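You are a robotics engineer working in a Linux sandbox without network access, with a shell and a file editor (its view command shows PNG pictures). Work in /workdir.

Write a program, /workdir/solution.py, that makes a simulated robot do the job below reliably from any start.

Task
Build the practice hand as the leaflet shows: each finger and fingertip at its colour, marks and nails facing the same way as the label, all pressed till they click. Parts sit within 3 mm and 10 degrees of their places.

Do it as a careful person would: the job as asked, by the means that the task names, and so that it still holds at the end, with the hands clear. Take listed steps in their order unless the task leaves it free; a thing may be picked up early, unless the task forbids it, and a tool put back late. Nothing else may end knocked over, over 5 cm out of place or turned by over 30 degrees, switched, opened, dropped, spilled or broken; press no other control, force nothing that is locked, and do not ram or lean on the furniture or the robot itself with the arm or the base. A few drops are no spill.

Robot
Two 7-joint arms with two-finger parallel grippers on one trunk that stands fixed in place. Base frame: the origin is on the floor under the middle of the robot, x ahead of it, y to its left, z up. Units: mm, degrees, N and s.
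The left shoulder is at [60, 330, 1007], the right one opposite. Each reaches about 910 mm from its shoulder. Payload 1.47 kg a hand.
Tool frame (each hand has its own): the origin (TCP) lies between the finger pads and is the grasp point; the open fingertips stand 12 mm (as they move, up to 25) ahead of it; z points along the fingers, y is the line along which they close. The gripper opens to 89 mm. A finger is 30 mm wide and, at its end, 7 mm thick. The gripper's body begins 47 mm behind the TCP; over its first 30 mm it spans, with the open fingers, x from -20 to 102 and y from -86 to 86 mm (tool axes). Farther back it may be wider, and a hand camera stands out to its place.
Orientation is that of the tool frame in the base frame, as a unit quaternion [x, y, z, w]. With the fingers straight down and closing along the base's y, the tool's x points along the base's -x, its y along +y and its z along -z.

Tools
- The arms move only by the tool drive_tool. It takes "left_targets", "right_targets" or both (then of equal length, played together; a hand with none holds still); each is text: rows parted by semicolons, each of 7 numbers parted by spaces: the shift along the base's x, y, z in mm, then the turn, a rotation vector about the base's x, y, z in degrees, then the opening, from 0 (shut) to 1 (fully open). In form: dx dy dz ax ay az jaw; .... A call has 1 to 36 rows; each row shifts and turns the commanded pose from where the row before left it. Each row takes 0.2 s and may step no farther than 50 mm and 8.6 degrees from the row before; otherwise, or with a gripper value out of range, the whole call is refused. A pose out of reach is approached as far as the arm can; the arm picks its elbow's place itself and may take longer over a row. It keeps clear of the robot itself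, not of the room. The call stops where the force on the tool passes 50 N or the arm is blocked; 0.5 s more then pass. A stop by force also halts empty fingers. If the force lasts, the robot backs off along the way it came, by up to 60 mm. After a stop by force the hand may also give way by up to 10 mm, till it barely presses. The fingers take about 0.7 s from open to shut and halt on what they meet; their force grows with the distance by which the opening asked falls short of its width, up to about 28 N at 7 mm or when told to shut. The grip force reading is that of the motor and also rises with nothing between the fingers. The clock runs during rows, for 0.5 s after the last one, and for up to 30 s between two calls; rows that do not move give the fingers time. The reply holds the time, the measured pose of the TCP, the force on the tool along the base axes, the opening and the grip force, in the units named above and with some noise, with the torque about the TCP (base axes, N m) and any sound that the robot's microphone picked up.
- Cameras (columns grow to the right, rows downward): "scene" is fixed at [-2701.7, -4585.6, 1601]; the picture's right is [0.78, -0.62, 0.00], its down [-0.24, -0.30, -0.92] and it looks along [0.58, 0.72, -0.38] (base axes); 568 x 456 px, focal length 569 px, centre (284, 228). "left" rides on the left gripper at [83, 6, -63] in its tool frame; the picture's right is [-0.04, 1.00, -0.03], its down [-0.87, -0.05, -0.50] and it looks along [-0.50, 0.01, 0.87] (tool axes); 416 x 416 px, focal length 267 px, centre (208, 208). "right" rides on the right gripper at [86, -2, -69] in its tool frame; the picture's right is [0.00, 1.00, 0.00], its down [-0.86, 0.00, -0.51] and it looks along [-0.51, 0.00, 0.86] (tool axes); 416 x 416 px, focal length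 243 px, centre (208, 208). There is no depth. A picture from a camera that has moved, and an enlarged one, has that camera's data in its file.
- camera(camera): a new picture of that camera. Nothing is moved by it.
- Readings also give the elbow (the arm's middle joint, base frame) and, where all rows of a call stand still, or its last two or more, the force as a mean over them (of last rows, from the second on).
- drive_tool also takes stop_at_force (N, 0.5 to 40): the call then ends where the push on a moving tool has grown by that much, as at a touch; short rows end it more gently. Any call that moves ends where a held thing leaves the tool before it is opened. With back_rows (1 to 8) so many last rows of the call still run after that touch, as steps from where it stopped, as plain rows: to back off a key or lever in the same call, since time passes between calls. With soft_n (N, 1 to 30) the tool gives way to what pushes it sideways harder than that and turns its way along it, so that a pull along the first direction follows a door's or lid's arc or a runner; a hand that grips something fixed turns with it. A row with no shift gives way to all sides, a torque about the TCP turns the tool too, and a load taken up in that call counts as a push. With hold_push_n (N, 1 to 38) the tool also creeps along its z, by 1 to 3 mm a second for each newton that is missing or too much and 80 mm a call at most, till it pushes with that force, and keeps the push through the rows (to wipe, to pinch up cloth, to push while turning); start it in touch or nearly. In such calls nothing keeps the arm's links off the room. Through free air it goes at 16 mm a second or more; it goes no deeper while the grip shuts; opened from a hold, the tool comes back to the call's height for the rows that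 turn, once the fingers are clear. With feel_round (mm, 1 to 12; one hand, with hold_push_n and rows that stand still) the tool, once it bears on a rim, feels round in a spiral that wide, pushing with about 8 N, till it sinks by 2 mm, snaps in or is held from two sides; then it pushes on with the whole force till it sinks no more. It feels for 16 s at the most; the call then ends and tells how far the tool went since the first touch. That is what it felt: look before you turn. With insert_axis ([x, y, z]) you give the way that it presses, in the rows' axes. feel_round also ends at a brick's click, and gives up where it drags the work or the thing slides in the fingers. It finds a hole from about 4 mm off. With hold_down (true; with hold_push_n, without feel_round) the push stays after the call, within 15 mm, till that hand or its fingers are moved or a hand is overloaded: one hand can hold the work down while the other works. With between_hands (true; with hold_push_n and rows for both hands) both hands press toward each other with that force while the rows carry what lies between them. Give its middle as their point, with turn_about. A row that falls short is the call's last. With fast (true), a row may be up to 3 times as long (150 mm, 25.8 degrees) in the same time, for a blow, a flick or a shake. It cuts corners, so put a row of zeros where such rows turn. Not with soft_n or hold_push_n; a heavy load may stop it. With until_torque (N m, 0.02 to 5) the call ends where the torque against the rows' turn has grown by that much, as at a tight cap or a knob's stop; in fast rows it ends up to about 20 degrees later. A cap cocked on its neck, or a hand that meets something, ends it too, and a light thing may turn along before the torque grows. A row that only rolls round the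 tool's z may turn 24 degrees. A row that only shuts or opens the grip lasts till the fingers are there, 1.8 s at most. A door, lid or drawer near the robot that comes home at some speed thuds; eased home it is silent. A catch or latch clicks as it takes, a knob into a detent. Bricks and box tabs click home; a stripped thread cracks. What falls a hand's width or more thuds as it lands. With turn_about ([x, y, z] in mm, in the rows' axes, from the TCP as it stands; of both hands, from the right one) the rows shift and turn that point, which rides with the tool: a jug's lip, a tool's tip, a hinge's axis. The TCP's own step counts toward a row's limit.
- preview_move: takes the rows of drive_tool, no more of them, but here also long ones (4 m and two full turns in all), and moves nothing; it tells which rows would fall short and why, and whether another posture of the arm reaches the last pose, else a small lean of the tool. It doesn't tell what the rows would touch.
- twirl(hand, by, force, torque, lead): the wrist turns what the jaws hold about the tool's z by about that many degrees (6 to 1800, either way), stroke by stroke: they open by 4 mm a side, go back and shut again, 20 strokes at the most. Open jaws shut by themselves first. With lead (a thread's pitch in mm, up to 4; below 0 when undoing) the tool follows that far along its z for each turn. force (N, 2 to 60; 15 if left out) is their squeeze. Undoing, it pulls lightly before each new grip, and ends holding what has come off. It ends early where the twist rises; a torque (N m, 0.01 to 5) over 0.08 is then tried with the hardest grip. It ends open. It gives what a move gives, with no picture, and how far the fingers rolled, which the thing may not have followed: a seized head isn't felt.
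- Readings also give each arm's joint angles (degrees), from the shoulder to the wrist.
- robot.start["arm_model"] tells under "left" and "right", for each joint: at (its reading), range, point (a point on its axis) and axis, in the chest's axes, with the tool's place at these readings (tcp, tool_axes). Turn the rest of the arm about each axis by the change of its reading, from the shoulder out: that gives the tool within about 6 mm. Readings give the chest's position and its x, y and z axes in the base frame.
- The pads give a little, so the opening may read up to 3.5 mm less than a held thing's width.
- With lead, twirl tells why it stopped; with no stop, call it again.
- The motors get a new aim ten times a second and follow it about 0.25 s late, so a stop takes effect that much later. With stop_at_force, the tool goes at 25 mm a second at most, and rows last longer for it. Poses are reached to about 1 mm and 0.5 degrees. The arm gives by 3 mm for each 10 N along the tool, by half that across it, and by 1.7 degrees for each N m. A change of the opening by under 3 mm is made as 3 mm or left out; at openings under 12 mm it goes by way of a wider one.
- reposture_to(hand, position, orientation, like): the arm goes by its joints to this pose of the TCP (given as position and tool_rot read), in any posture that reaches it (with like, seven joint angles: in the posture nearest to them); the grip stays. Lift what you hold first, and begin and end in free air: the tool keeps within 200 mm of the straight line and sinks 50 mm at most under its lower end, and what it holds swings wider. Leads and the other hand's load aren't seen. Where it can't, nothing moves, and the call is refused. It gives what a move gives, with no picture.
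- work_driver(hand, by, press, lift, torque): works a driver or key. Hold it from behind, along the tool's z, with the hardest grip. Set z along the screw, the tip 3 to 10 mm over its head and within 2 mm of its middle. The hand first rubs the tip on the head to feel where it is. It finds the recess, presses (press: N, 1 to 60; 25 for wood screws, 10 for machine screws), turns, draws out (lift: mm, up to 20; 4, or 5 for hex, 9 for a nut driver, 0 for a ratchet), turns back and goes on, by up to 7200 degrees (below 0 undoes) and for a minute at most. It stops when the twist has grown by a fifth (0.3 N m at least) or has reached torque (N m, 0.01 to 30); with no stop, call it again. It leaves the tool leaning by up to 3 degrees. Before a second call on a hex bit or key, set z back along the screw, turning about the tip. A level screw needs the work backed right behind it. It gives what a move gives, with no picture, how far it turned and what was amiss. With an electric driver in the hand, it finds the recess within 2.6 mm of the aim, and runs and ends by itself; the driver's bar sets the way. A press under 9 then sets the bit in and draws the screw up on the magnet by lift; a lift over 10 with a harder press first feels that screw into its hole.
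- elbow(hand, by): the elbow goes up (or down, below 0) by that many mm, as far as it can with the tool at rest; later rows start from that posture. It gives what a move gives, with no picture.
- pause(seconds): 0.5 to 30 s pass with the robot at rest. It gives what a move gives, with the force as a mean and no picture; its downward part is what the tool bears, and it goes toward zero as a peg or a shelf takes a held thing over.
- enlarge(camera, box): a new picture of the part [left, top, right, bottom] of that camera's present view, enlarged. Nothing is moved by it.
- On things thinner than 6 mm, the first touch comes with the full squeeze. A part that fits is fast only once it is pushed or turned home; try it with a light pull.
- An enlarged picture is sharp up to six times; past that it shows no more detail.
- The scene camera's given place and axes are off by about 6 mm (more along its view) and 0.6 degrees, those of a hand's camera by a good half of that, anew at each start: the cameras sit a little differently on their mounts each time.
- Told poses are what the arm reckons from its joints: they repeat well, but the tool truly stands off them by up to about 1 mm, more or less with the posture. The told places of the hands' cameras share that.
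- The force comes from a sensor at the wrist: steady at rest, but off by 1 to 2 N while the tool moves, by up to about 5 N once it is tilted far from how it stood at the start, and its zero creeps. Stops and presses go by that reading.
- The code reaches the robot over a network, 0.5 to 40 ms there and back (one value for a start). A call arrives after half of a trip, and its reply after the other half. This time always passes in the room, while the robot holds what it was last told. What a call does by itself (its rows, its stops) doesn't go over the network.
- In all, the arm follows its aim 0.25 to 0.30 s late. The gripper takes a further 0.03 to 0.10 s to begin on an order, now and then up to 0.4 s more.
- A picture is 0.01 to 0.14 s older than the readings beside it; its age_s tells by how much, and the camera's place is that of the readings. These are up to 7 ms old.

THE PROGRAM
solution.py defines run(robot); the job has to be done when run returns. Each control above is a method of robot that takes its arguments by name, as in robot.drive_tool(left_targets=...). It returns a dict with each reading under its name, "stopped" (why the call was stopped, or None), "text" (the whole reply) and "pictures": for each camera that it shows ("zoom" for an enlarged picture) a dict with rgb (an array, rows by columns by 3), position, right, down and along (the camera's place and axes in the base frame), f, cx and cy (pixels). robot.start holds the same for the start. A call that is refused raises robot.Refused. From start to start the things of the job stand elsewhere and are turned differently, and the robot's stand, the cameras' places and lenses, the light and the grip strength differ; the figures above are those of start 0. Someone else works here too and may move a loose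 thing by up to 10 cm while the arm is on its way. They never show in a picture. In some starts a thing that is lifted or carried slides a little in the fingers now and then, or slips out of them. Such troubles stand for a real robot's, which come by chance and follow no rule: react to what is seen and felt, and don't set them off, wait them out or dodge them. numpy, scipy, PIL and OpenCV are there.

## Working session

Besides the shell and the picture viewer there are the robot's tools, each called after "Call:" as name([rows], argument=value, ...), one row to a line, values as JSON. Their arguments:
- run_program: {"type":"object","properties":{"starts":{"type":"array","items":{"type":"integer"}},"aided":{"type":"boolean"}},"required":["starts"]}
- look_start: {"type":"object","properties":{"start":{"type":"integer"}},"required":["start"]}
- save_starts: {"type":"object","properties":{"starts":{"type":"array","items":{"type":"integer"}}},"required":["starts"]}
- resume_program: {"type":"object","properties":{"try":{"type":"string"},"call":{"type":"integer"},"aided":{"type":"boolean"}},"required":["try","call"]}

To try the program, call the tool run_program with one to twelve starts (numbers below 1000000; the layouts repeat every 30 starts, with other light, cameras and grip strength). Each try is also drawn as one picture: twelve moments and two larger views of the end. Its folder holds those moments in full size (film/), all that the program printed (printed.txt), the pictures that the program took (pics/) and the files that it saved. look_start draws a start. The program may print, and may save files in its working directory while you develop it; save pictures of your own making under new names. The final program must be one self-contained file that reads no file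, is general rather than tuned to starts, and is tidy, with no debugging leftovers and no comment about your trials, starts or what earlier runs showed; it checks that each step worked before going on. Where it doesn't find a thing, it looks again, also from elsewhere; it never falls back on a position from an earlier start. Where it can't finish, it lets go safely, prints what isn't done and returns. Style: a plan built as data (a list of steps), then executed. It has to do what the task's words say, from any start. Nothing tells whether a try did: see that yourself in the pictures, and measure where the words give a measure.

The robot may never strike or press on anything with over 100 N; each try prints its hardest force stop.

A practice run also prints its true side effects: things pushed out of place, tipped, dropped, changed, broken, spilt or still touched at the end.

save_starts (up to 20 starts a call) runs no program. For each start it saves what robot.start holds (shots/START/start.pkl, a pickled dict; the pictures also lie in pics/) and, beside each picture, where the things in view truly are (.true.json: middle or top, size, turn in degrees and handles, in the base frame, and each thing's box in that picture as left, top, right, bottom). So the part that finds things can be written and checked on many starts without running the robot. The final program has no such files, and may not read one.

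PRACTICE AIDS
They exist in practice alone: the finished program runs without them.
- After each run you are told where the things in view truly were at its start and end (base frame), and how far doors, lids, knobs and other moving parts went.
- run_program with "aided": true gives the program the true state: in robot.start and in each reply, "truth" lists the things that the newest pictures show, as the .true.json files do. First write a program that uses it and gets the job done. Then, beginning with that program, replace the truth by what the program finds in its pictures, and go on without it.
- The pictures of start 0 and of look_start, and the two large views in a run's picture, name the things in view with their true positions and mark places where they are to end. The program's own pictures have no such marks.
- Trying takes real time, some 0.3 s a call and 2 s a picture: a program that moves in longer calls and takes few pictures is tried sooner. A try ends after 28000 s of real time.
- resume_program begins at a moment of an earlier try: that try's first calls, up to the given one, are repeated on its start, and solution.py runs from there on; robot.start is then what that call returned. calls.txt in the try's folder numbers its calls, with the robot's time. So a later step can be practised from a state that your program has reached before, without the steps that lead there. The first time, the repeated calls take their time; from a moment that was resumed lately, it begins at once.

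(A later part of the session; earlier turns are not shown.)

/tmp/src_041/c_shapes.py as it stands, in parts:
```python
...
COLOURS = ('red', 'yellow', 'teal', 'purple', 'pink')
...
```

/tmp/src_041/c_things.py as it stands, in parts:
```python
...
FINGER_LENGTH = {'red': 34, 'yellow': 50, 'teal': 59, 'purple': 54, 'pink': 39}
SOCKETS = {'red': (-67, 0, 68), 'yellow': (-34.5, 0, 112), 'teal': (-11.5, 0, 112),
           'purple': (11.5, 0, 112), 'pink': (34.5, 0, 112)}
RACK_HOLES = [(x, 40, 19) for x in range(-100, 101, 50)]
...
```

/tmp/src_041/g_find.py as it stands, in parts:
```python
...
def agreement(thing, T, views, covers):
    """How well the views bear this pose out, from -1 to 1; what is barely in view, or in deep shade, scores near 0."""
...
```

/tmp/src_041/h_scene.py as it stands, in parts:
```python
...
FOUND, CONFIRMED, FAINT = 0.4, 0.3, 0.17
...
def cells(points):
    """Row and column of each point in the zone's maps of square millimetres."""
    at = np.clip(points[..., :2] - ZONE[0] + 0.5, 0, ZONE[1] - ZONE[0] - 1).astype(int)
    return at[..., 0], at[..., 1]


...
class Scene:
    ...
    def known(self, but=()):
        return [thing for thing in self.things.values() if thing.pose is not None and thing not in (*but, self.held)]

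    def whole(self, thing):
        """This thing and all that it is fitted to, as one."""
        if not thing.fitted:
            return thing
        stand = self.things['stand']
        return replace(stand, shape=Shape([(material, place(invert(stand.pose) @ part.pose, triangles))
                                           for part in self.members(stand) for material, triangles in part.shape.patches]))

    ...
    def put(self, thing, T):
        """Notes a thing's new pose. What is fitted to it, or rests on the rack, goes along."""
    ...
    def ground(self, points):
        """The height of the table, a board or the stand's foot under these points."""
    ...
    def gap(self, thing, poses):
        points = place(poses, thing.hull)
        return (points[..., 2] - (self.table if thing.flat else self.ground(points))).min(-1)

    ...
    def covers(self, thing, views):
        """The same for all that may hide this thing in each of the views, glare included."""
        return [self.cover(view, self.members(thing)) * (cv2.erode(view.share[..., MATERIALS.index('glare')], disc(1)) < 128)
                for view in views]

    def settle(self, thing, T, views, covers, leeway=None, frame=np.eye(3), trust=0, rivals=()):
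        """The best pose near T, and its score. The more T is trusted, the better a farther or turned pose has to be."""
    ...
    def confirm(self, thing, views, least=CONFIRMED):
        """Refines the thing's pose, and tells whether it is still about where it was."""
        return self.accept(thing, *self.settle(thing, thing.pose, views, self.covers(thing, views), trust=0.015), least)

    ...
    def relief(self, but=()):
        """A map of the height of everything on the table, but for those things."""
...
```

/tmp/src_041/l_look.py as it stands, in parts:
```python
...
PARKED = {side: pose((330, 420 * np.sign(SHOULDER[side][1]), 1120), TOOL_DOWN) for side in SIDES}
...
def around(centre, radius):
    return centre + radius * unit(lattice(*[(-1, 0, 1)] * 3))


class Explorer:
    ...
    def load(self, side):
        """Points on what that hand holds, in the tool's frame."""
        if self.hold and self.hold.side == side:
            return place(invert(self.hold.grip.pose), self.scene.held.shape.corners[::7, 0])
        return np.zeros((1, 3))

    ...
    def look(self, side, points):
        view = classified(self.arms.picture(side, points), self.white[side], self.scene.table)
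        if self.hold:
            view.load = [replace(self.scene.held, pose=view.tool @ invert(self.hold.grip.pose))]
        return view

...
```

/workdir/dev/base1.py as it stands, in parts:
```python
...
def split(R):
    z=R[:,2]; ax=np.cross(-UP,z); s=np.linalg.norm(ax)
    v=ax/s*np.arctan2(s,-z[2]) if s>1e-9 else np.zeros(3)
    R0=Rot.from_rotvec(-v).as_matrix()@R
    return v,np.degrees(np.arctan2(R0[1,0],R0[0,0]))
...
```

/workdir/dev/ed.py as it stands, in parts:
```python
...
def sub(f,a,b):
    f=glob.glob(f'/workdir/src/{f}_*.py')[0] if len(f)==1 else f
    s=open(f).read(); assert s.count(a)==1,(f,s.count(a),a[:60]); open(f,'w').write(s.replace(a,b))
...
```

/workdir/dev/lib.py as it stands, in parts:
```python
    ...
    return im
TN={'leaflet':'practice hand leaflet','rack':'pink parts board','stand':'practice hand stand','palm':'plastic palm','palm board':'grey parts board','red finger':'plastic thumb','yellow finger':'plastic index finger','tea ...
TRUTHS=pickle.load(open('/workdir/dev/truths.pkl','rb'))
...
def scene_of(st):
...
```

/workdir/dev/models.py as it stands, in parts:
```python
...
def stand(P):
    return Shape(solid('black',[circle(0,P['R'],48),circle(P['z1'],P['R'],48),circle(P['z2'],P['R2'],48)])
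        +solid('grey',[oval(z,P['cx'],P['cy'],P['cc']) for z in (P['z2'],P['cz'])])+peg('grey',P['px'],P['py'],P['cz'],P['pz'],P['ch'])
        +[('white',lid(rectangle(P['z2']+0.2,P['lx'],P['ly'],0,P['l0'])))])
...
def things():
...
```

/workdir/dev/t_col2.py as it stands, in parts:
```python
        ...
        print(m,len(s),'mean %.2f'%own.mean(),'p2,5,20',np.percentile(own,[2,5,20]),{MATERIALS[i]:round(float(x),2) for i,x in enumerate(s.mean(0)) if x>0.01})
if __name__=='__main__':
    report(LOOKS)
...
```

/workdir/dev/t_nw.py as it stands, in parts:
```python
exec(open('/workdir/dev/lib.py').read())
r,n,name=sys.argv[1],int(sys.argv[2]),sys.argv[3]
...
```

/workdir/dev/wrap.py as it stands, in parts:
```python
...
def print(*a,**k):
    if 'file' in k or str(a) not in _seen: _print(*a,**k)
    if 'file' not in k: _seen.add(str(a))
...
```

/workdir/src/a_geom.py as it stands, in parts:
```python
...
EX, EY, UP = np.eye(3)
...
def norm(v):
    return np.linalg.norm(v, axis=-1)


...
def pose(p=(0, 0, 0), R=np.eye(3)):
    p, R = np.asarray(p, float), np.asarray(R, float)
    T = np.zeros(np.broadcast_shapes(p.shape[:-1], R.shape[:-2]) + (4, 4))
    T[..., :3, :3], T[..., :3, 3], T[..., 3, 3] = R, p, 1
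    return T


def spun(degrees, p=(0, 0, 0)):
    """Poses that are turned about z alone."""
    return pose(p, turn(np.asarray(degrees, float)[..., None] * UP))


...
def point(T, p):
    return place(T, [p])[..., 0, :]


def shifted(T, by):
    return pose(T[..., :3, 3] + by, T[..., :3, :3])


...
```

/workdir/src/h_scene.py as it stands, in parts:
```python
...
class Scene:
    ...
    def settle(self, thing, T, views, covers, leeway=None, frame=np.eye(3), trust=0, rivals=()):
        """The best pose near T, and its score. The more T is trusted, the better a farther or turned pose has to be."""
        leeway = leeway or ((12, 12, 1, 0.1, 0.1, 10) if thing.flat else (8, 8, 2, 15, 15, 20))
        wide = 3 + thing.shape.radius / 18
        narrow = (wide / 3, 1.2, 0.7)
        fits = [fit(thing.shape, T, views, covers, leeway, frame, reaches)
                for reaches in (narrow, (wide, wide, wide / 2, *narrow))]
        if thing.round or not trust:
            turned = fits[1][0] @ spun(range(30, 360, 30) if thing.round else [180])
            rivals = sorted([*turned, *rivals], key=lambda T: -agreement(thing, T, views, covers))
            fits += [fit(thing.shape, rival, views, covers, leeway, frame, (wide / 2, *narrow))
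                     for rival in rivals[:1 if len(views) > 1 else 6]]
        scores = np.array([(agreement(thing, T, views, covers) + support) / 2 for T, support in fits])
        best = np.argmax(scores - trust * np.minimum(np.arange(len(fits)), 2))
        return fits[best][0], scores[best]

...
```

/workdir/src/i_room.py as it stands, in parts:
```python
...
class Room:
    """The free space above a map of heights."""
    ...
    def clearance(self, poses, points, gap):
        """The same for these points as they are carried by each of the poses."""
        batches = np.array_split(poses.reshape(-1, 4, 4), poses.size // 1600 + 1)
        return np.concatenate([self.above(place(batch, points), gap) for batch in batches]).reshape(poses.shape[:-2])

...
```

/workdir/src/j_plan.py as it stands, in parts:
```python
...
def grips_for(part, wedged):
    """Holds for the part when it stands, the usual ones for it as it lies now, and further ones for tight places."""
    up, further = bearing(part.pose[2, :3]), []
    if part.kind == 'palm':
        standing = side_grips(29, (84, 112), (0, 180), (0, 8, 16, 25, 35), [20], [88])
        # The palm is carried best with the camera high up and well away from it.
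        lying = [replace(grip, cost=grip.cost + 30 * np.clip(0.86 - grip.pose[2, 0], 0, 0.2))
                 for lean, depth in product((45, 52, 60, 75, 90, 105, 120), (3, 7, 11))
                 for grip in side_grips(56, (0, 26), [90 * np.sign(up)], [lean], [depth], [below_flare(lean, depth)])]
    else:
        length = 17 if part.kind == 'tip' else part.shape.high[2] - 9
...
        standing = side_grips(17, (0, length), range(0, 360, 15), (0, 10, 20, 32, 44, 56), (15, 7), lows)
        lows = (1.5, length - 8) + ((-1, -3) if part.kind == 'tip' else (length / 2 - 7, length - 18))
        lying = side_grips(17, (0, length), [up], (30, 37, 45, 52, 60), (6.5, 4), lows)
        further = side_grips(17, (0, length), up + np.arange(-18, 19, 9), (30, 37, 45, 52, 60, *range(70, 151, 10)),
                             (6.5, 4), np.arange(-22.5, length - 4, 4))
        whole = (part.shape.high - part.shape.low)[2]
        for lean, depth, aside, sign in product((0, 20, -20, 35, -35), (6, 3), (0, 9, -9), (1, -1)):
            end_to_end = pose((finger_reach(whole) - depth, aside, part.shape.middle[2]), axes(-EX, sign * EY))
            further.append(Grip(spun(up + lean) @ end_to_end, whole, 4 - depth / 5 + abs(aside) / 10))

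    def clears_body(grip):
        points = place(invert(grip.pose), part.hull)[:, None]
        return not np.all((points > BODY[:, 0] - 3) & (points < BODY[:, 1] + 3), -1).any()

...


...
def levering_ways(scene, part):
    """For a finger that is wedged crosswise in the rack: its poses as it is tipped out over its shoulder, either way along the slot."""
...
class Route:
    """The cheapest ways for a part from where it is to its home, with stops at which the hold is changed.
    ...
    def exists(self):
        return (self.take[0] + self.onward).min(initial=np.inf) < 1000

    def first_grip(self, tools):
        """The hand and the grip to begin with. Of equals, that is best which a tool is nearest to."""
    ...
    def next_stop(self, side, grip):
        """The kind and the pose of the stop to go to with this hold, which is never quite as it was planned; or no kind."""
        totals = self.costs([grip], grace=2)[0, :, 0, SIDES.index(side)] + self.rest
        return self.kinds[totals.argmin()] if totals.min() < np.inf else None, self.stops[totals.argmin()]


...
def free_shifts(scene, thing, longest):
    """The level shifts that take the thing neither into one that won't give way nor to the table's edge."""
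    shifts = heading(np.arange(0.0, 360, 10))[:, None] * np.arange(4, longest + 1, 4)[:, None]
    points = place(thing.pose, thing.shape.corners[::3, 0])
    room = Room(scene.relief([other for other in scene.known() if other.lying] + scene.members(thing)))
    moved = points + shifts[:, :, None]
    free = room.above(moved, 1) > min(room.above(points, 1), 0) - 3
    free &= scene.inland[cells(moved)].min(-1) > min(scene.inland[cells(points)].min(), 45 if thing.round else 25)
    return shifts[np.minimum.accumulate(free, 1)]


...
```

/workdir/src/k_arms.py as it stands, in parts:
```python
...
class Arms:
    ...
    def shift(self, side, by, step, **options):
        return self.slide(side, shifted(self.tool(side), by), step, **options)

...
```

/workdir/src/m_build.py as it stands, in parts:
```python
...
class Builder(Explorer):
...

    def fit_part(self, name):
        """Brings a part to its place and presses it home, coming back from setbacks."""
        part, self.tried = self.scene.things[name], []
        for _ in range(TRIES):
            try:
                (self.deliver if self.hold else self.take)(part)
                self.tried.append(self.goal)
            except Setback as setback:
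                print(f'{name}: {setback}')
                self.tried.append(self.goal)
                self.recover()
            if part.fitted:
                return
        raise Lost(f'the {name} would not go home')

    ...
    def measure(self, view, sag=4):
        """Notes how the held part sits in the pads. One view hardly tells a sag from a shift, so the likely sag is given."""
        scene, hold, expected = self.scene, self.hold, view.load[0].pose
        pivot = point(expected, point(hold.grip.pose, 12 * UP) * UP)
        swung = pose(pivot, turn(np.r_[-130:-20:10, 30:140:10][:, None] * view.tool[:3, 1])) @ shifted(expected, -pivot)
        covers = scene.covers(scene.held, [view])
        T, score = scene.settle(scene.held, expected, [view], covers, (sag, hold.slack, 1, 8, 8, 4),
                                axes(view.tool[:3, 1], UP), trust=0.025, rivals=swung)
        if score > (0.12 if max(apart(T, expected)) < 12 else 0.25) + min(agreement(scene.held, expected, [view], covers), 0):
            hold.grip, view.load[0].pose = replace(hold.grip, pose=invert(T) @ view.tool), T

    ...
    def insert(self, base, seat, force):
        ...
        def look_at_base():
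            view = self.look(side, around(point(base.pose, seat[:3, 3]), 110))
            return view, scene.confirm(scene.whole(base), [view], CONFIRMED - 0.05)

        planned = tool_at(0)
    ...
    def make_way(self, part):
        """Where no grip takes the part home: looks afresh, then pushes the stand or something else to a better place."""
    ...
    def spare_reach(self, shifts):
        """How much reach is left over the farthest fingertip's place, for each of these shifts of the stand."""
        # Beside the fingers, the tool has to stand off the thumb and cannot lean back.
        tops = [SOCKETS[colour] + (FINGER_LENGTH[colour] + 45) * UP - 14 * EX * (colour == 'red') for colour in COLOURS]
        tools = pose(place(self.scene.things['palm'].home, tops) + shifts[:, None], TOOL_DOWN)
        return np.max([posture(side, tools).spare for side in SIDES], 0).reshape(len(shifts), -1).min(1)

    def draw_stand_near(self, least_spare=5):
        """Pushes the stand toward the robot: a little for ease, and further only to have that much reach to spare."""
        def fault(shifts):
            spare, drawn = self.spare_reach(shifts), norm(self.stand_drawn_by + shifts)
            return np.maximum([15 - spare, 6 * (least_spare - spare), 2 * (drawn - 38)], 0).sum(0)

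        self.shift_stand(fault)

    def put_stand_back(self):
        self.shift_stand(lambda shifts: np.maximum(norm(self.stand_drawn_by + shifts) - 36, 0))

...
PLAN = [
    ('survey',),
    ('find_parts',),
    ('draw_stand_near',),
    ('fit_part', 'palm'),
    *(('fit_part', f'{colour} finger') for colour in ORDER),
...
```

```bash
cd /workdir && export OMP_NUM_THREADS=1; python3 - <<'E'
exec(open('/workdir/dev/ed.py').read())
sub('j','(0, 10, 20, 32, 44, 56), (15, 7), lows)','(0, 10, 20, 32, 44, 56), (15, 7, 23), lows)')
sub('j','product((45, 52, 60, 75, 90, 105, 120), (3, 7, 11))','product((45, 52, 60, 68, 75, 82, 90, 105, 120), (3, 7, 11))')
sub('j','''    free &= scene.inland[cells(moved)].min(-1) > min(scene.inland[cells(points)].min(), 45 if thing.round else 25)
''','''    low = points[:, 2] < scene.table + 45
    free &= scene.inland[cells(moved[:, :, low])].min(-1) > min(scene.inland[cells(points[low])].min(), 45 if thing.round else 20)
''')
sub('h','''        leeway = leeway or ((12, 12, 1, 0.1, 0.1, 10) if thing.flat else (8, 8, 2, 15, 15, 20))
''','''        # One view of its wrist doesn't tell how the palm is tilted.
        level = thing.flat or thing.kind == 'palm' and len(views) == 1
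        leeway = leeway or ((12, 12, 1, 0.1, 0.1, 10) if level else (8, 8, 2, 15, 15, 20))
''')
sub('m','''        covers = scene.covers(scene.held, [view])
        T, score = scene.settle(scene.held, expected, [view], covers, (sag, hold.slack, 1, 8, 8, 4),''','''        covers, askew = scene.covers(scene.held, [view]), 8 if scene.held.round else 1.5
        T, score = scene.settle(scene.held, expected, [view], covers, (sag, hold.slack, 1, 8, askew, 4),''')
sub('m','''            view = self.look(side, around(point(base.pose, seat[:3, 3]), 110))
            return view, scene.confirm(scene.whole(base), [view], CONFIRMED - 0.05)
''','''            views, whole = [self.look(side, around(point(base.pose, seat[:3, 3]), 110))], scene.whole(base)
            glimpsed = blind and agreement(whole, whole.pose, views, scene.covers(whole, views)) > FAINT
            return views[0], scene.confirm(whole, views, CONFIRMED - 0.05) or glimpsed
''')
sub('m','''        """How much reach is left over the farthest fingertip's place, for each of these shifts of the stand."""
        # Beside the fingers, the tool has to stand off the thumb and cannot lean back.
        tops = [SOCKETS[colour] + (FINGER_LENGTH[colour] + 45) * UP - 14 * EX * (colour == 'red') for colour in COLOURS]
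''','''        """How much reach is left over the two fingertips where the tool cannot lean back, for each of these shifts of the stand."""
        tops = [SOCKETS[colour] + (FINGER_LENGTH[colour] + 45) * UP + aside * EX for colour, aside in (('red', -14), ('purple', 8))]
''')
E
cat src/g_find.py | sed -n '/^def agreement/,/^def /p'; cat > dev/gen.py <<'E'
exec(open('/workdir/dev/lib.py').read())
BASE={}
for f in sorted(glob.glob('/workdir/runs/0[3-9]*/s_palm.pkl')):
    n=int(f.split('/')[-2][:3])
    if n>=36:
        st=pickle.load(open(f,'rb'))
        if 'litter' in st and all(T is not None for T,_ in st['things'].values()): BASE[int(f.split('start')[1].split('/')[0])%30]=st
KEYS=sorted(BASE)
def scatter(S,p,rng,where):
    p.pose=None; room=Room(S.relief()); skin=p.shape.corners[:,0]
    for _ in range(3000):
        R=p.rests[rng.integers(24)] if p.round else p.rests[rng.integers(1,3)]
        T=spun(rng.uniform(0,360),where())@pose(-R@p.shape.middle,R); T=shifted(T,-S.gap(p,T)*UP); m=point(T,p.shape.middle)
        if room.clearance(T,skin,1)>-.6 and S.inland[cells(m)]>(25 if p.round else 50) and abs(m[2]-S.ground(m[None])[0])<(11 if p.round else 27): p.pose=T; return
    raise ValueError
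def layout(seed,wedge=.05):
    rng=np.random.default_rng(seed); st=BASE[KEYS[rng.integers(len(KEYS))]]; S=scene_of(st); th=S.things
    d=np.array([min(rng.uniform(-30,60),700-th['rack'].pose[0,3]),rng.uniform(-60,60),0])//5*5
    S.clutter=ndimage.shift(S.clutter,d[:2]/5,order=0,mode='nearest'); S.litter=ndimage.shift(S.litter,d[:2],order=0)
    S.inland=S.inland-(S.inland[100,0]-S.inland[0,0])*d[0]/100-(S.inland[0,100]-S.inland[0,0])*d[1]/100
    for t in th.values(): t.pose=None if t.round else shifted(t.pose,d)
    th['stand'].pose=th['stand'].pose@spun(rng.uniform(0,360))
    o=BASE[KEYS[rng.integers(len(KEYS))]]['things']; b=th['palm board'].pose; p=th['palm']; old=p.pose
    rel=shifted(o['palm'][0],b[:3,3]-o['palm board'][0][:3,3]); room=Room(S.relief([p,th['palm board']]))
    if room.clearance(rel,p.shape.corners[:,0],3)>-2 and S.inland[cells(point(rel,p.shape.middle))]>45: p.pose=rel
    holes=dict(zip(('yellow','purple','pink','red','teal'),RACK_HOLES)); rack=th['rack'].pose; loose=[]
    for c,q in (('teal',1),('purple',1),('yellow',.3),('pink',.3),('red',.05)):
        if rng.random()<q: th[c+' finger'].pose=rack@spun(180*rng.integers(2)+90*(rng.random()<wedge),holes[c])
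        else: loose.append(th[c+' finger'])
    for p in loose: scatter(S,p,rng,lambda: point(rack,(rng.normal(0,80),rng.normal(40,55),0)))
    for c in COLOURS: scatter(S,th[c+' tip'],rng,lambda: point(rack,(rng.normal(0,80),rng.normal(-40,25),0)))
    return S,rng
class Sim(Builder):
    def __init__(s,S,rng): s.scene,s.rng,s.stand_drawn_by,s.tried,s.notes,s.hold=S,rng,np.zeros(3),[],[],None
    def review(s,*a): pass
    def hunt(s,*a): pass
    def push(s,k):
        t=k.thing; before=t.middle; T=shifted(t.pose,k.by); S=s.scene
        if not t.flat:
            room=Room(S.relief([t]+[o for o in S.known() if o.lying]))
            for _ in range(20):
                c=point(T,t.shape.middle); U=spun(s.rng.normal(0,12),c+s.rng.normal(0,3,3))@shifted(T,-c); U=shifted(U,-S.gap(t,U)*UP)
                if room.clearance(U,t.shape.corners[:,0],1)>-1: T=U; break
        S.put(t,T); s.notes.append('push %s %s'%(t.name,k.by[:2].round().astype(int))); return t.middle-before
    def put_aside(s,p,at):
        R=Route(s.scene,p,away_from=at); side,g=R.first_grip(PARKED); k,T=R.next_stop(side,g); p.pose=T; s.notes.append('aside %s %s'%(p.name,k))
def trial(seed,drop=.08,wedge=.05):
    S,rng=layout(seed,wedge); B=Sim(S,rng); t0=time.time(); B.draw_stand_near()
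    for step in PLAN:
        if step[0]!='fit_part': continue
        p=S.things[step[1]]
        if rng.random()<drop: scatter(S,p,rng,lambda: S.things['stand'].middle+rng.normal(0,60,3)); B.notes.append('DROP '+p.name)
        for n in range(9):
            if Route(S,p).exists(): break
            if n==0: first=pickle.dumps((S,B.stand_drawn_by,p.name)); B.notes.append('<%s>'%p.name)
            if n==8 or B.notes[-2:]==['-','-']:
                open(f'/tmp/fail_{seed}.pkl','wb').write(first); print(seed,'FAIL','WEDGED'*bool(levering_ways(S,p)),'%.0fs'%(time.time()-t0),B.notes,flush=True); return
            k=len(B.notes); B.make_way(p)
            if len(B.notes)==k: B.notes.append('-')
        p.pose,p.fitted=p.home,True
    B.put_stand_back()
    print(seed,'ok' if norm(B.stand_drawn_by)<46 else 'FAIL drawn','%.0fs'%(time.time()-t0),B.notes,flush=True)
if __name__=='__main__':
    for seed in eval(sys.argv[1]): trial(seed)
E
(timeout 560 python3 dev/gen.py "range(0,60,2)" > /tmp/g0.txt 2>&1 &  timeout 560 python3 dev/gen.py "range(1,60,2)" > /tmp/g1.txt 2>&1; wait); cat /tmp/g0.txt /tmp/g1.txt | grep -v "\[\]$" | cut -c1-260; cat /tmp/g[01].txt | wc -l
```

```text
def agreement(thing, T, views, covers):
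    """How well the views bear this pose out, from -1 to 1; what is barely in view, or in deep shade, scores near 0."""
    shape, total, most = thing.shape, 0, 0.3 * thing.shape.radius**2
    own = [MATERIALS.index(material) for material, _, _ in thing.signs if thing.kind != 'stand']
    for view, cover in zip(views, covers):
        face, depth = render(view, shape, T)
        seen = (face >= 0) & (depth < cover + 0.5)
        if not seen.any():
            continue
        material, grain = shape.material[face[seen]], depth[seen].mean() / view.f
        total += grain**2 * GAIN[material] @ (2 * share_at(view, np.argwhere(seen)[:, ::-1], material) - 1)
        most += grain**2 * GAIN[material].sum()
        off = grain * cv2.distanceTransform((face < 0).astype(np.uint8), cv2.DIST_L2, 3)
        beside = (off > 0.6 + grain) & (off < shape.radius / 9 + grain) & (cover > depth[seen].max())
        total -= grain**2 * view.share[beside][:, own].sum(0) @ GAIN[own] * halo_gain(shape) / 255
    return total / most
0 ok 31s ['DROP palm']
2 ok 46s ['DROP red finger', 'DROP yellow tip', '<yellow tip>', 'push yellow tip [14  8]']
4 ok 28s ['DROP pink finger', 'DROP purple finger', 'DROP purple tip']
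6 ok 105s ['push stand [-11   4]', 'DROP red finger', '<red finger>', 'push red finger [ 24 -14]', 'push stand [ -8 -43]', '<teal tip>', 'push teal tip [17 10]', 'push stand [11  4]']
8 ok 23s ['DROP yellow finger']
10 ok 30s ['DROP yellow finger', 'DROP yellow tip']
12 FAIL  78s ['push stand [-30 -11]', 'push stand [-3 -3]', '<teal tip>', 'push red tip [35 -6]', '-', '-']
14 ok 29s ['DROP palm']
16 ok 37s ['<purple tip>', 'push purple tip [ 11 -30]']
18 FAIL  14s ['push stand [-14  -8]', 'DROP yellow finger', 'DROP red finger', '<red finger>', '-', '-']
20 FAIL  23s ['<palm>', 'push palm [17 10]', 'push palm [24  4]', '-', '-']
22 ok 29s ['push stand [-23   8]']
26 ok 59s ['DROP palm', 'DROP teal tip', '<teal tip>', 'push teal tip [24  0]', 'DROP yellow tip', '<yellow tip>', 'push yellow tip [-14 -38]']
1 ok 29s ['DROP pink finger']
3 ok 26s ['push stand [-20   3]']
5 FAIL WEDGED 30s ['push stand [-11   4]', '<pink finger>', 'push stand [28 34]', 'push stand [13 15]', '<purple finger>', '-', '-']
7 ok 29s ['push stand [12 34]', 'push stand [-3  3]']
9 ok 29s ['push stand [-30  11]', 'DROP yellow finger']
11 ok 28s ['DROP red tip']
13 FAIL drawn 100s ['push stand [-14  -8]', 'DROP yellow tip', '<red tip>', 'push red tip [18 15]', 'push stand [34 28]', 'push stand [21 25]']
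15 FAIL  68s ['<palm>', 'push palm [-7 19]', 'push palm [35 20]', 'push palm [32  0]', 'push palm [20  0]', 'push palm [ 5 15]', 'push palm [15  5]', '-', '-']
17 ok 26s ['DROP yellow finger']
19 FAIL  78s ['push stand [-30 -11]', '<palm>', 'push palm [15  5]', 'push palm [ 0 28]', 'push palm [20 -3]', 'push palm [15 -5]', 'push palm [ 0 32]', 'push palm [ 0 16]', '-', '-']
21 ok 25s ['DROP teal finger']
23 ok 31s ['DROP palm', '<palm>', 'push palm [ 8 23]']
27
```

```bash
cd /workdir && ls && wc -l src/*.py && ls dev && cat dev/mk.sh
```

```text
dev
log.txt
pics
runs
shots
solution.py
src
start0
trace.txt
   223 src/a_geom.py
    62 src/b_views.py
    92 src/c_shapes.py
   113 src/c_things.py
    79 src/d_render.py
   137 src/e_fit.py
    89 src/f_calib.py
   143 src/g_find.py
   255 src/h_scene.py
    73 src/i_room.py
   283 src/j_plan.py
   114 src/k_arms.py
   194 src/l_look.py
   409 src/m_build.py
  2266 total
base0.py
base1.py
cal.pkl
cm.py
collect.py
ds.py
ed.py
found_0.pkl
found_1.pkl
found_2.pkl
found_3.pkl
found_4.pkl
found_40.pkl
found_41.pkl
found_42.pkl
found_43.pkl
found_44.pkl
found_45.pkl
found_46.pkl
found_47.pkl
found_48.pkl
found_49.pkl
found_5.pkl
found_6.pkl
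found_7.pkl
found_8.pkl
found_9.pkl
gen.py
ins.py
inst_0.pkl
inst_1.pkl
inst_2.pkl
inst_3.pkl
inst_4.pkl
inst_40.pkl
inst_41.pkl
inst_42.pkl
inst_43.pkl
inst_44.pkl
inst_45.pkl
inst_46.pkl
inst_47.pkl
inst_48.pkl
inst_49.pkl
inst_5.pkl
inst_6.pkl
inst_7.pkl
inst_8.pkl
inst_9.pkl
kin.py
lg.sh
lib.py
lint.py
lr.sh
mk.sh
models.py
mont.py
palm.py
par.sh
params.py
pv.py
rect.py
refine.py
res.py
sv.py
t_big.py
t_burn.py
t_cal.py
t_cal2.py
t_col.py
t_col2.py
t_edge.py
t_exp.py
t_find.py
t_inh.py
t_inst.py
t_leaf.py
t_lit.py
t_lit2.py
t_looks.py
t_noway.py
t_nw.py
t_pad.py
t_plan.py
t_ref.py
t_sc.py
t_show.py
t_sur.py
t_tones.py
t_v.py
t_wrist.py
top.py
truths.pkl
truthtab.py
wrap.py
x_arm.py
#!/bin/bash
cd /workdir; cat src/*.py dev/wrap.py "$@" > solution.py; python3 -m pyflakes solution.py 2>/dev/null | head; python3 -c "import ast;ast.parse(open('/workdir/solution.py').read())"
```

```bash
cd /workdir && cat src/j_plan.py
```

```text
# ---------------------------------------------------------------- how to hold a part, and where to change the hold

EYE, SIGHT = (85, 0, -66), np.linspace(0.12, 0.8, 12)[:, None]
FREEING_TILT = 70


@dataclass
class Grip:
    """The tool's pose in a part's frame, the part's width between the pads, and what speaks against this hold."""
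    pose: np.ndarray
    width: float
    cost: float = 0


def side_grips(width, span, spins, leans, depths, lows):
    """Holds across a part's axis, which the pads must cover somewhere within the span.

    The tool is spun about that axis and leans from it. Its pads reach so low, and some depth past the axis."""
    spin, lean, depth, low = lattice(spins, leans, depths, lows).T
    R, reach = turn(lean[:, None] * EY) @ TOOL_DOWN, finger_reach(width)
    pad_end = np.column_stack([15 * abs(R[:, 0, 0]) - depth, 0 * depth, low - 15 * R[:, 2, 0]])
    poses = spun(spin) @ pose(pad_end - reach * R[:, :, 2], R)
    x, _, z = np.moveaxis(place(invert(poses), lattice([0], [0], np.arange(*span))), -1, 0)
    covered = ramp(np.min([15 - abs(x), reach - z, z - reach + 38], 0), -1, 3).sum(1)
    return [Grip(T @ flip, width, 6 / length) for flip in spun([0, 180]) for T, length in zip(poses, covered) if length > 2.5]


def grips_for(part, wedged):
    """Holds for the part when it stands, the usual ones for it as it lies now, and further ones for tight places."""
    up, further = bearing(part.pose[2, :3]), []
    if part.kind == 'palm':
        standing = side_grips(29, (84, 112), (0, 180), (0, 8, 16, 25, 35), [20], [88])
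        # The palm is carried best with the camera high up and well away from it.
        lying = [replace(grip, cost=grip.cost + 30 * np.clip(0.86 - grip.pose[2, 0], 0, 0.2))
                 for lean, depth in product((45, 52, 60, 68, 75, 82, 90, 105, 120), (3, 7, 11))
                 for grip in side_grips(56, (0, 26), [90 * np.sign(up)], [lean], [depth], [below_flare(lean, depth)])]
    else:
        length = 17 if part.kind == 'tip' else part.shape.high[2] - 9
        lows = (1.5, 6) if part.kind == 'tip' else (length - 24, max(length - 34, 6) if wedged else length - 11)
        standing = side_grips(17, (0, length), range(0, 360, 15), (0, 10, 20, 32, 44, 56), (15, 7, 23), lows)
        lows = (1.5, length - 8) + ((-1, -3) if part.kind == 'tip' else (length / 2 - 7, length - 18))
        lying = side_grips(17, (0, length), [up], (30, 37, 45, 52, 60), (6.5, 4), lows)
        further = side_grips(17, (0, length), up + np.arange(-18, 19, 9), (30, 37, 45, 52, 60, *range(70, 151, 10)),
                             (6.5, 4), np.arange(-22.5, length - 4, 4))
        whole = (part.shape.high - part.shape.low)[2]
        for lean, depth, aside, sign in product((0, 20, -20, 35, -35), (6, 3), (0, 9, -9), (1, -1)):
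            end_to_end = pose((finger_reach(whole) - depth, aside, part.shape.middle[2]), axes(-EX, sign * EY))
            further.append(Grip(spun(up + lean) @ end_to_end, whole, 4 - depth / 5 + abs(aside) / 10))

    def clears_body(grip):
        points = place(invert(grip.pose), part.hull)[:, None]
        return not np.all((points > BODY[:, 0] - 3) & (points < BODY[:, 1] + 3), -1).any()

    return [list(filter(clears_body, group)) for group in ((standing, [], []) if part.upright or wedged else (standing, lying, further))]


def below_flare(lean, depth):
    """How low the pads must reach on the palm's wrist for their upper edge to stay below its flare."""
    lean = np.radians(lean)
    return 27 - 30 * np.sin(lean) - max(0, (4.5 + depth) / np.tan(lean))


def levering_ways(scene, part):
    """For a finger that is wedged crosswise in the rack: its poses as it is tipped out over its shoulder, either way along the slot."""
    rack = scene.things['rack'].pose
    local = invert(rack) @ part.pose
    if part.kind != 'finger' or norm(local[:3, 3] - RACK_HOLES).min() > 13 or abs(local[1, 0]) < 0.7 or local[2, 2] < 0.42:
        return []
    tilt = np.degrees(np.arctan2(local[0, 2], local[2, 2]))
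    tilts = [np.linspace(tilt, end, 7)[:, None] for end in (-FREEING_TILT, FREEING_TILT) if abs(end - tilt) < FREEING_TILT + 12]
    ways = [pose(a / 8 * EX + 9 * abs(np.sin(np.radians(a))) * UP, turn((a - tilt) * EY) @ local[:3, :3]) for a in tilts]
    return [rack @ shifted(way, (local - way[0])[:3, 3]) for way in ways]


def free_spots(scene, room, radius, count=7):
    """Places near the stand that are level within that radius and have the most room around them."""
    grid = zone_grid(1, 0)
    grid[..., 2] = room.relief
    level = (cv2.morphologyEx(room.relief, cv2.MORPH_GRADIENT, disc(1)) < 1) & (scene.inland > 0)
    low = room.relief < scene.table + BOARD_THICKNESS + 1
    level, low = (cv2.distanceTransform(area.astype(np.uint8), cv2.DIST_L2, 3)[::5, ::5] for area in (level & low, low))
    grid, inland = grid[::5, ::5], scene.inland[::5, ::5]
    merit = (np.minimum(low, 70) - norm(grid - scene.things['stand'].middle) / 12 - abs(reach_to(grid) - 560) / 5
             - np.maximum(110 - inland, 0) / 2 - 1000 * ((level < radius) | (inland < 32 + radius)))
    spots = []
    while len(spots) < count and merit.max() > -500:
        spots.append(grid[np.unravel_index(merit.argmax(), merit.shape)])
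        merit[norm(grid - spots[-1]) < 70] = -1000
    return spots


class Route:
    """The cheapest ways for a part from where it is to its home, with stops at which the hold is changed.

    Tool poses cost more for each time that they have been tried."""

    def __init__(self, scene, part, tried=()):
        self.part, self.tried, self.room = part, tried, Room(scene.relief([part]))
        self.levering = levering_ways(scene, part)
        ends = ('wedged' if self.levering else 'start', part.pose), ('home', part.home)
        self.kinds, self.stops = map(np.array, zip(*ends, *self.stopovers(scene)))
        self.drop = np.select([self.kinds == 'stand', self.kinds == 'spot', self.kinds == 'wedged'], [10, 3.5, -np.inf])
        standing, lying, further = grips_for(part, self.levering)
        many = 400 if part.kind == 'finger' else 100
        for_start = self.best(further, 0, 120) if lying else self.best(standing, 0, many)
        self.grips = lying + self.best(standing, 1, many) + for_start
        self.put, self.take = self.costs(self.grips)
        toll = 5 + norm(self.stops[:, :3, 3] - part.home[:3, 3]) / 500 + 12 * (self.kinds == 'palm')
        toll[:2] = 30, 0
        self.rest = np.where(self.kinds == 'home', 0, 1000.0)
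        for _ in range(4):
            self.onward = (self.put + self.rest[:, None, None]).min(0)
            self.rest = np.minimum(self.rest, toll + (self.take + self.onward).min((1, 2), initial=np.inf))

    def stopovers(self, scene):
        """Free spots on the table, and the holes or the peg that keep the part upright, either way round."""
        part, rests = self.part, []
        if not part.upright:
            R = turn(-bearing(part.pose[:3, 2]) * UP) @ part.pose[:3, :3]
            rests.append(axes(EX, R[:, 0]) if part.round else R)
        if part.kind == 'tip':
            rests.append(np.eye(3))
        skin = part.shape.corners[::7, 0]
        for R, spot in product(rests, free_spots(scene, self.room, 42 if part.kind == 'palm' else 18)):
            T = spun(range(0, 360, 30), spot) @ pose(-R @ (0, 0, part.shape.middle[2]), R)
            T = shifted(T, -scene.gap(part, T)[:, None] * UP)
            yield from (('spot', stop) for stop in T[self.room.clearance(T, skin, 9) > -0.5])
        if part.kind == 'palm':
            yield from (('stand', stop) for stop in part.home @ spun((0, 180)))
        if part.kind == 'finger':
            for name, holes in ('rack', RACK_HOLES), ('palm', sorted(set(SOCKETS.values()) - {part.seat})):
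                T = np.array([scene.things[name].pose @ spun(spin, hole) for hole, spin in product(holes, (0, 180))])
                yield from ((name, stop) for stop in T[self.room.above(T[:, None, :3, 3], 11) > -3])

    def best(self, grips, stop, count):
        """So many grips that are cheap at this stop, with the tool turned in as many ways as may be."""
        cost = self.costs(grips, [stop])[1, 0].min(1)
        grips = [grips[k] for k in np.argsort(cost) if cost[k] < np.inf]
        rank = crowding(9.1 * np.reshape([grip.pose[:3, 1:3] for grip in grips], (-1, 6)) + 10.5)
        return [grips[k] for k in np.argsort(np.sort(cost)[:len(rank)] + rank / 2)[:count]]

    def costs(self, grips, stops=slice(None), grace=0):
        """What it costs to put the part down, and to take it up: at each stop, with each grip, by each hand."""
        holds = np.reshape([grip.pose for grip in grips], (-1, 4, 4))
        tools = self.stops[stops, None] @ holds
        widths, own = np.reshape([(grip.width, grip.cost) for grip in grips], (-1, 2)).T
        lean = np.degrees(np.arccos(-tools[..., 2, 2].clip(-1, 1)))
        cost = np.full((2, *lean.shape, 2), np.inf)
        for width in set(widths):
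            stop, grip = np.nonzero((widths == width) & (lean < 64 + 2 * grace) & (abs(tools[..., 2, 1]) < 0.35))
            if not len(stop):
                continue
            T, drop, at_home = tools[stop, grip], self.drop[stops][stop], self.kinds[stops][stop] == 'home'
            tight, roomy = (self.room.headroom(T, width, width + 5 - 2 * grace, more) - 0.5 for more in (0, 3))
            base = own[grip] + (lean[stop, grip] / 50)**2 + at_home * lean[stop, grip] / 5
            base += np.maximum(-tight, 0) / 5 + 1.5 * (roomy < np.minimum(tight, 0) - 1)
            sights = point(T, EYE)[:, None] * SIGHT + self.stops[stops][stop, None, :3, 3] * (1 - SIGHT)
            base += 1.5 * (self.room.above(sights, 4) < -12)
            for before in self.tried:
                base += 2.5 * np.exp(-(norm((T - before)[:, :2, 3]) / 30)**2 - 3 * np.square(T - before)[:, :3, :3].sum((1, 2)))
            base = np.where([tight < -drop - grace * (drop > 0), tight < 0], np.inf, base)
            for k, side in enumerate(SIDES):
                arm, above, higher = (posture(side, shifted(T, height * UP)) for height in (0, 22, 60))
                ease = np.minimum(arm.ease(grace), above.ease(grace))
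                ease[self.room.arm_headroom(side, T) < -3 * grace] = -1
                strain = 2 * np.exp(-abs(ease) / 20) + np.maximum(-higher.spare, 0) / 3 + wrist_tipping(arm.joints)
                strain += 2 * (self.room.arm_headroom(side, T, 20) < 15)
                cost[:, stop, grip, k] = base + np.where(ease < 0, np.inf, strain)
                wedged = grip[(self.kinds[stops][stop] == 'wedged') & (cost[1, stop, grip, k] < np.inf)]
                if len(wedged):
                    cost[1, 0, wedged, k] += 20 * own[wedged] + self.lever_costs(side, holds[wedged]).min(0)
        return cost

    def lever_costs(self, side, holds, grace=0):
        """What speaks against each way of levering with each of these holds. Pads that close along the slot bear the most."""
        room, corners, costs = self.room, self.part.shape.corners, []
        for way in self.levering:
            tools = way[:, None] @ holds
            arm, shape = posture(side, tools), tools.shape[:2]
            ease = np.minimum(arm.ease(grace), room.arm_headroom(side, tools.reshape(-1, 4, 4))).reshape(shape).min(0)
            clear = np.minimum(room.headroom(tools, 17, 17, 3 - grace).min(0) - 3,
                               room.clearance(way, corners[corners[..., 2] > 15][::9], 3).min())
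            cost = 4 * (1 - abs(tools[0, :, :3, 1] @ way[-1, :3, 2])) + 3 * (1 + tools[..., 2, 2].max(0))
            cost += 3 * (np.exp(-abs(ease) / 20) + wrist_tipping(arm.joints).reshape(shape).any(0))
            costs.append(np.where(np.minimum(clear + 2 * grace, ease) < 0, np.inf, cost))
        return np.array(costs)

    def exists(self):
        return (self.take[0] + self.onward).min(initial=np.inf) < 1000

    def first_grip(self, tools):
        """The hand and the grip to begin with. Of equals, that is best which a tool is nearest to."""
        totals = self.take[0] + self.onward
        for (g, grip), (k, side) in product(enumerate(self.grips), enumerate(SIDES)):
            distance, angle = apart(tools[side], self.stops[0] @ grip.pose)
            totals[g, k] += min(angle / 20, 1.5) if distance < 150 else 1.5
        g, k = np.unravel_index(totals.argmin(), totals.shape)
        return SIDES[k], self.grips[g]

    def next_stop(self, side, grip):
        """The kind and the pose of the stop to go to with this hold, which is never quite as it was planned; or no kind."""
        totals = self.costs([grip], grace=2)[0, :, 0, SIDES.index(side)] + self.rest
        return self.kinds[totals.argmin()] if totals.min() < np.inf else None, self.stops[totals.argmin()]


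# ---------------------------------------------------------------- how to push a thing along the table

HIGHEST_PUSH = 16


def free_shifts(scene, thing, longest):
    """The level shifts that take the thing neither into one that won't give way nor to the table's edge."""
    shifts = heading(np.arange(0.0, 360, 10))[:, None] * np.arange(4, longest + 1, 4)[:, None]
    points = place(thing.pose, thing.shape.corners[::3, 0])
    room = Room(scene.relief([other for other in scene.known() if other.lying] + scene.members(thing)))
    moved = points + shifts[:, :, None]
    free = room.above(moved, 1) > min(room.above(points, 1), 0) - 3
    low = points[:, 2] < scene.table + 45
    free &= scene.inland[cells(moved[:, :, low])].min(-1) > min(scene.inland[cells(points[low])].min(), 45 if thing.round else 20)
    return shifts[np.minimum.accumulate(free, 1)]


def loosening_pushes(scene, part):
    """Things to push and their shifts, roughly those first that leave the part with the most room."""
    neighbours = [thing for thing in scene.known([part])
                  if thing.lying and norm(thing.middle - part.middle) < thing.shape.radius + part.shape.radius]
    pushes, gains = [], []
    for thing in neighbours + [scene.things['rack'] if part.upright and part.round else part]:
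        crowd = cv2.GaussianBlur(np.float32(scene.relief([thing]) > scene.table + BOARD_THICKNESS + 3), None, 14)
        points, shifts = place(thing.pose, thing.hull), free_shifts(scene, thing, 20 if thing.flat else 40)
        for by in shifts[norm(shifts) > 14]:
            pushes.append((thing, by))
            gains.append(np.mean(crowd[cells(points)] - crowd[cells(points + by)]) + RANDOM.normal(0, 0.03))
    return [pushes[k] for k in np.argsort(gains)[::-1]]


@dataclass
class Stroke:
    """A push of a thing by the shut pads of a hand, which go from the start to the end and meet it that high up."""
    thing: Thing
    by: np.ndarray
    side: str
    start: np.ndarray
    end: np.ndarray
    rise: float


def push_stroke(scene, thing, by, crowded, cleared):
    """The lowest stroke that fits the room with and without the thing in it, or None. The bare stand is pushed by its peg."""
    points, way, strokes = place(thing.pose, thing.shape.corners[:, 0]), unit(by), {}
    centre, offsets = (points.mean(0), (0, -0.6, 0.6)) if thing.round else (thing.middle, [0])
    if scene.members(thing) == [scene.things['stand']]:
        points = points[points[:, 2] > scene.things['palm'].home[2, 3]]
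        points = np.vstack([points, points - 18 * UP])
    along, across, height = (points - centre).dot(axes(UP, way)).T
    for side, yaw, lean, offset in product(SIDES, range(0, 360, 90), (0, 10, 20, 30, -20, -30, -40), offsets):
        # The tool leans toward its shoulder, or away from the stand.
        toward = SHOULDER[side] if lean >= 0 else scene.things['stand'].middle
        R = turn(lean * unit(np.cross(centre - toward, UP))) @ turn((bearing(way) + yaw) * UP) @ TOOL_DOWN
        half_length, half_width = (8, 15) if yaw % 180 else (15, 8)
        slope, beside = R[:, 2] @ way / R[2, 2], abs(across - offset * half_width)
        met = (along - (height - height.min()) * slope)[beside < beside.min() + half_width].min()
        touching = centre + axes(UP, way) @ (met - half_length, offset * half_width, height.min()) - finger_reach(0) * R[:, 2]
        path = pose(touching + way * np.linspace(-16, norm(by), 20)[:, None], R)
        if crowded.headroom(path[0], 0, 0, 3) < 2 - HIGHEST_PUSH:
            continue
        rise = 2 - min(cleared.headroom(path, 0, 0, 1).min(), crowded.headroom(path[0], 0, 0, 3),
                       crowded.clearance(path[0], hull_points(BODY, 14), 22), 0)
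        path = shifted(path, rise * (UP + way * np.linspace(0, max(slope, 0), 20)[:, None]))
        # Pads whose leading edge passes over a flat thing's rim press it down, and then it sticks.
        rise += thing.flat * 2 * half_length * max(R[:, 2] @ way, 0)
        if rise < HIGHEST_PUSH and np.min([posture(side, shifted(path, 40 * UP)).ease(), crowded.arm_headroom(side, path)]) > 0:
            cost = rise + (abs(lean) + half_length) / 10 + 3 * abs(offset) + abs(twist(side, path[0])) / 200
            strokes[cost] = Stroke(thing, by, side, path[0], path[-1], rise)
    return strokes[min(strokes)] if strokes else None


def push_strokes(scene, pushes):
    """Strokes for those of these pushes that there is room for."""
    room = cache(lambda *but: Room(scene.relief(but)))
    return filter(None, (push_stroke(scene, thing, by, room(), room(*scene.members(thing))) for thing, by in pushes))
```

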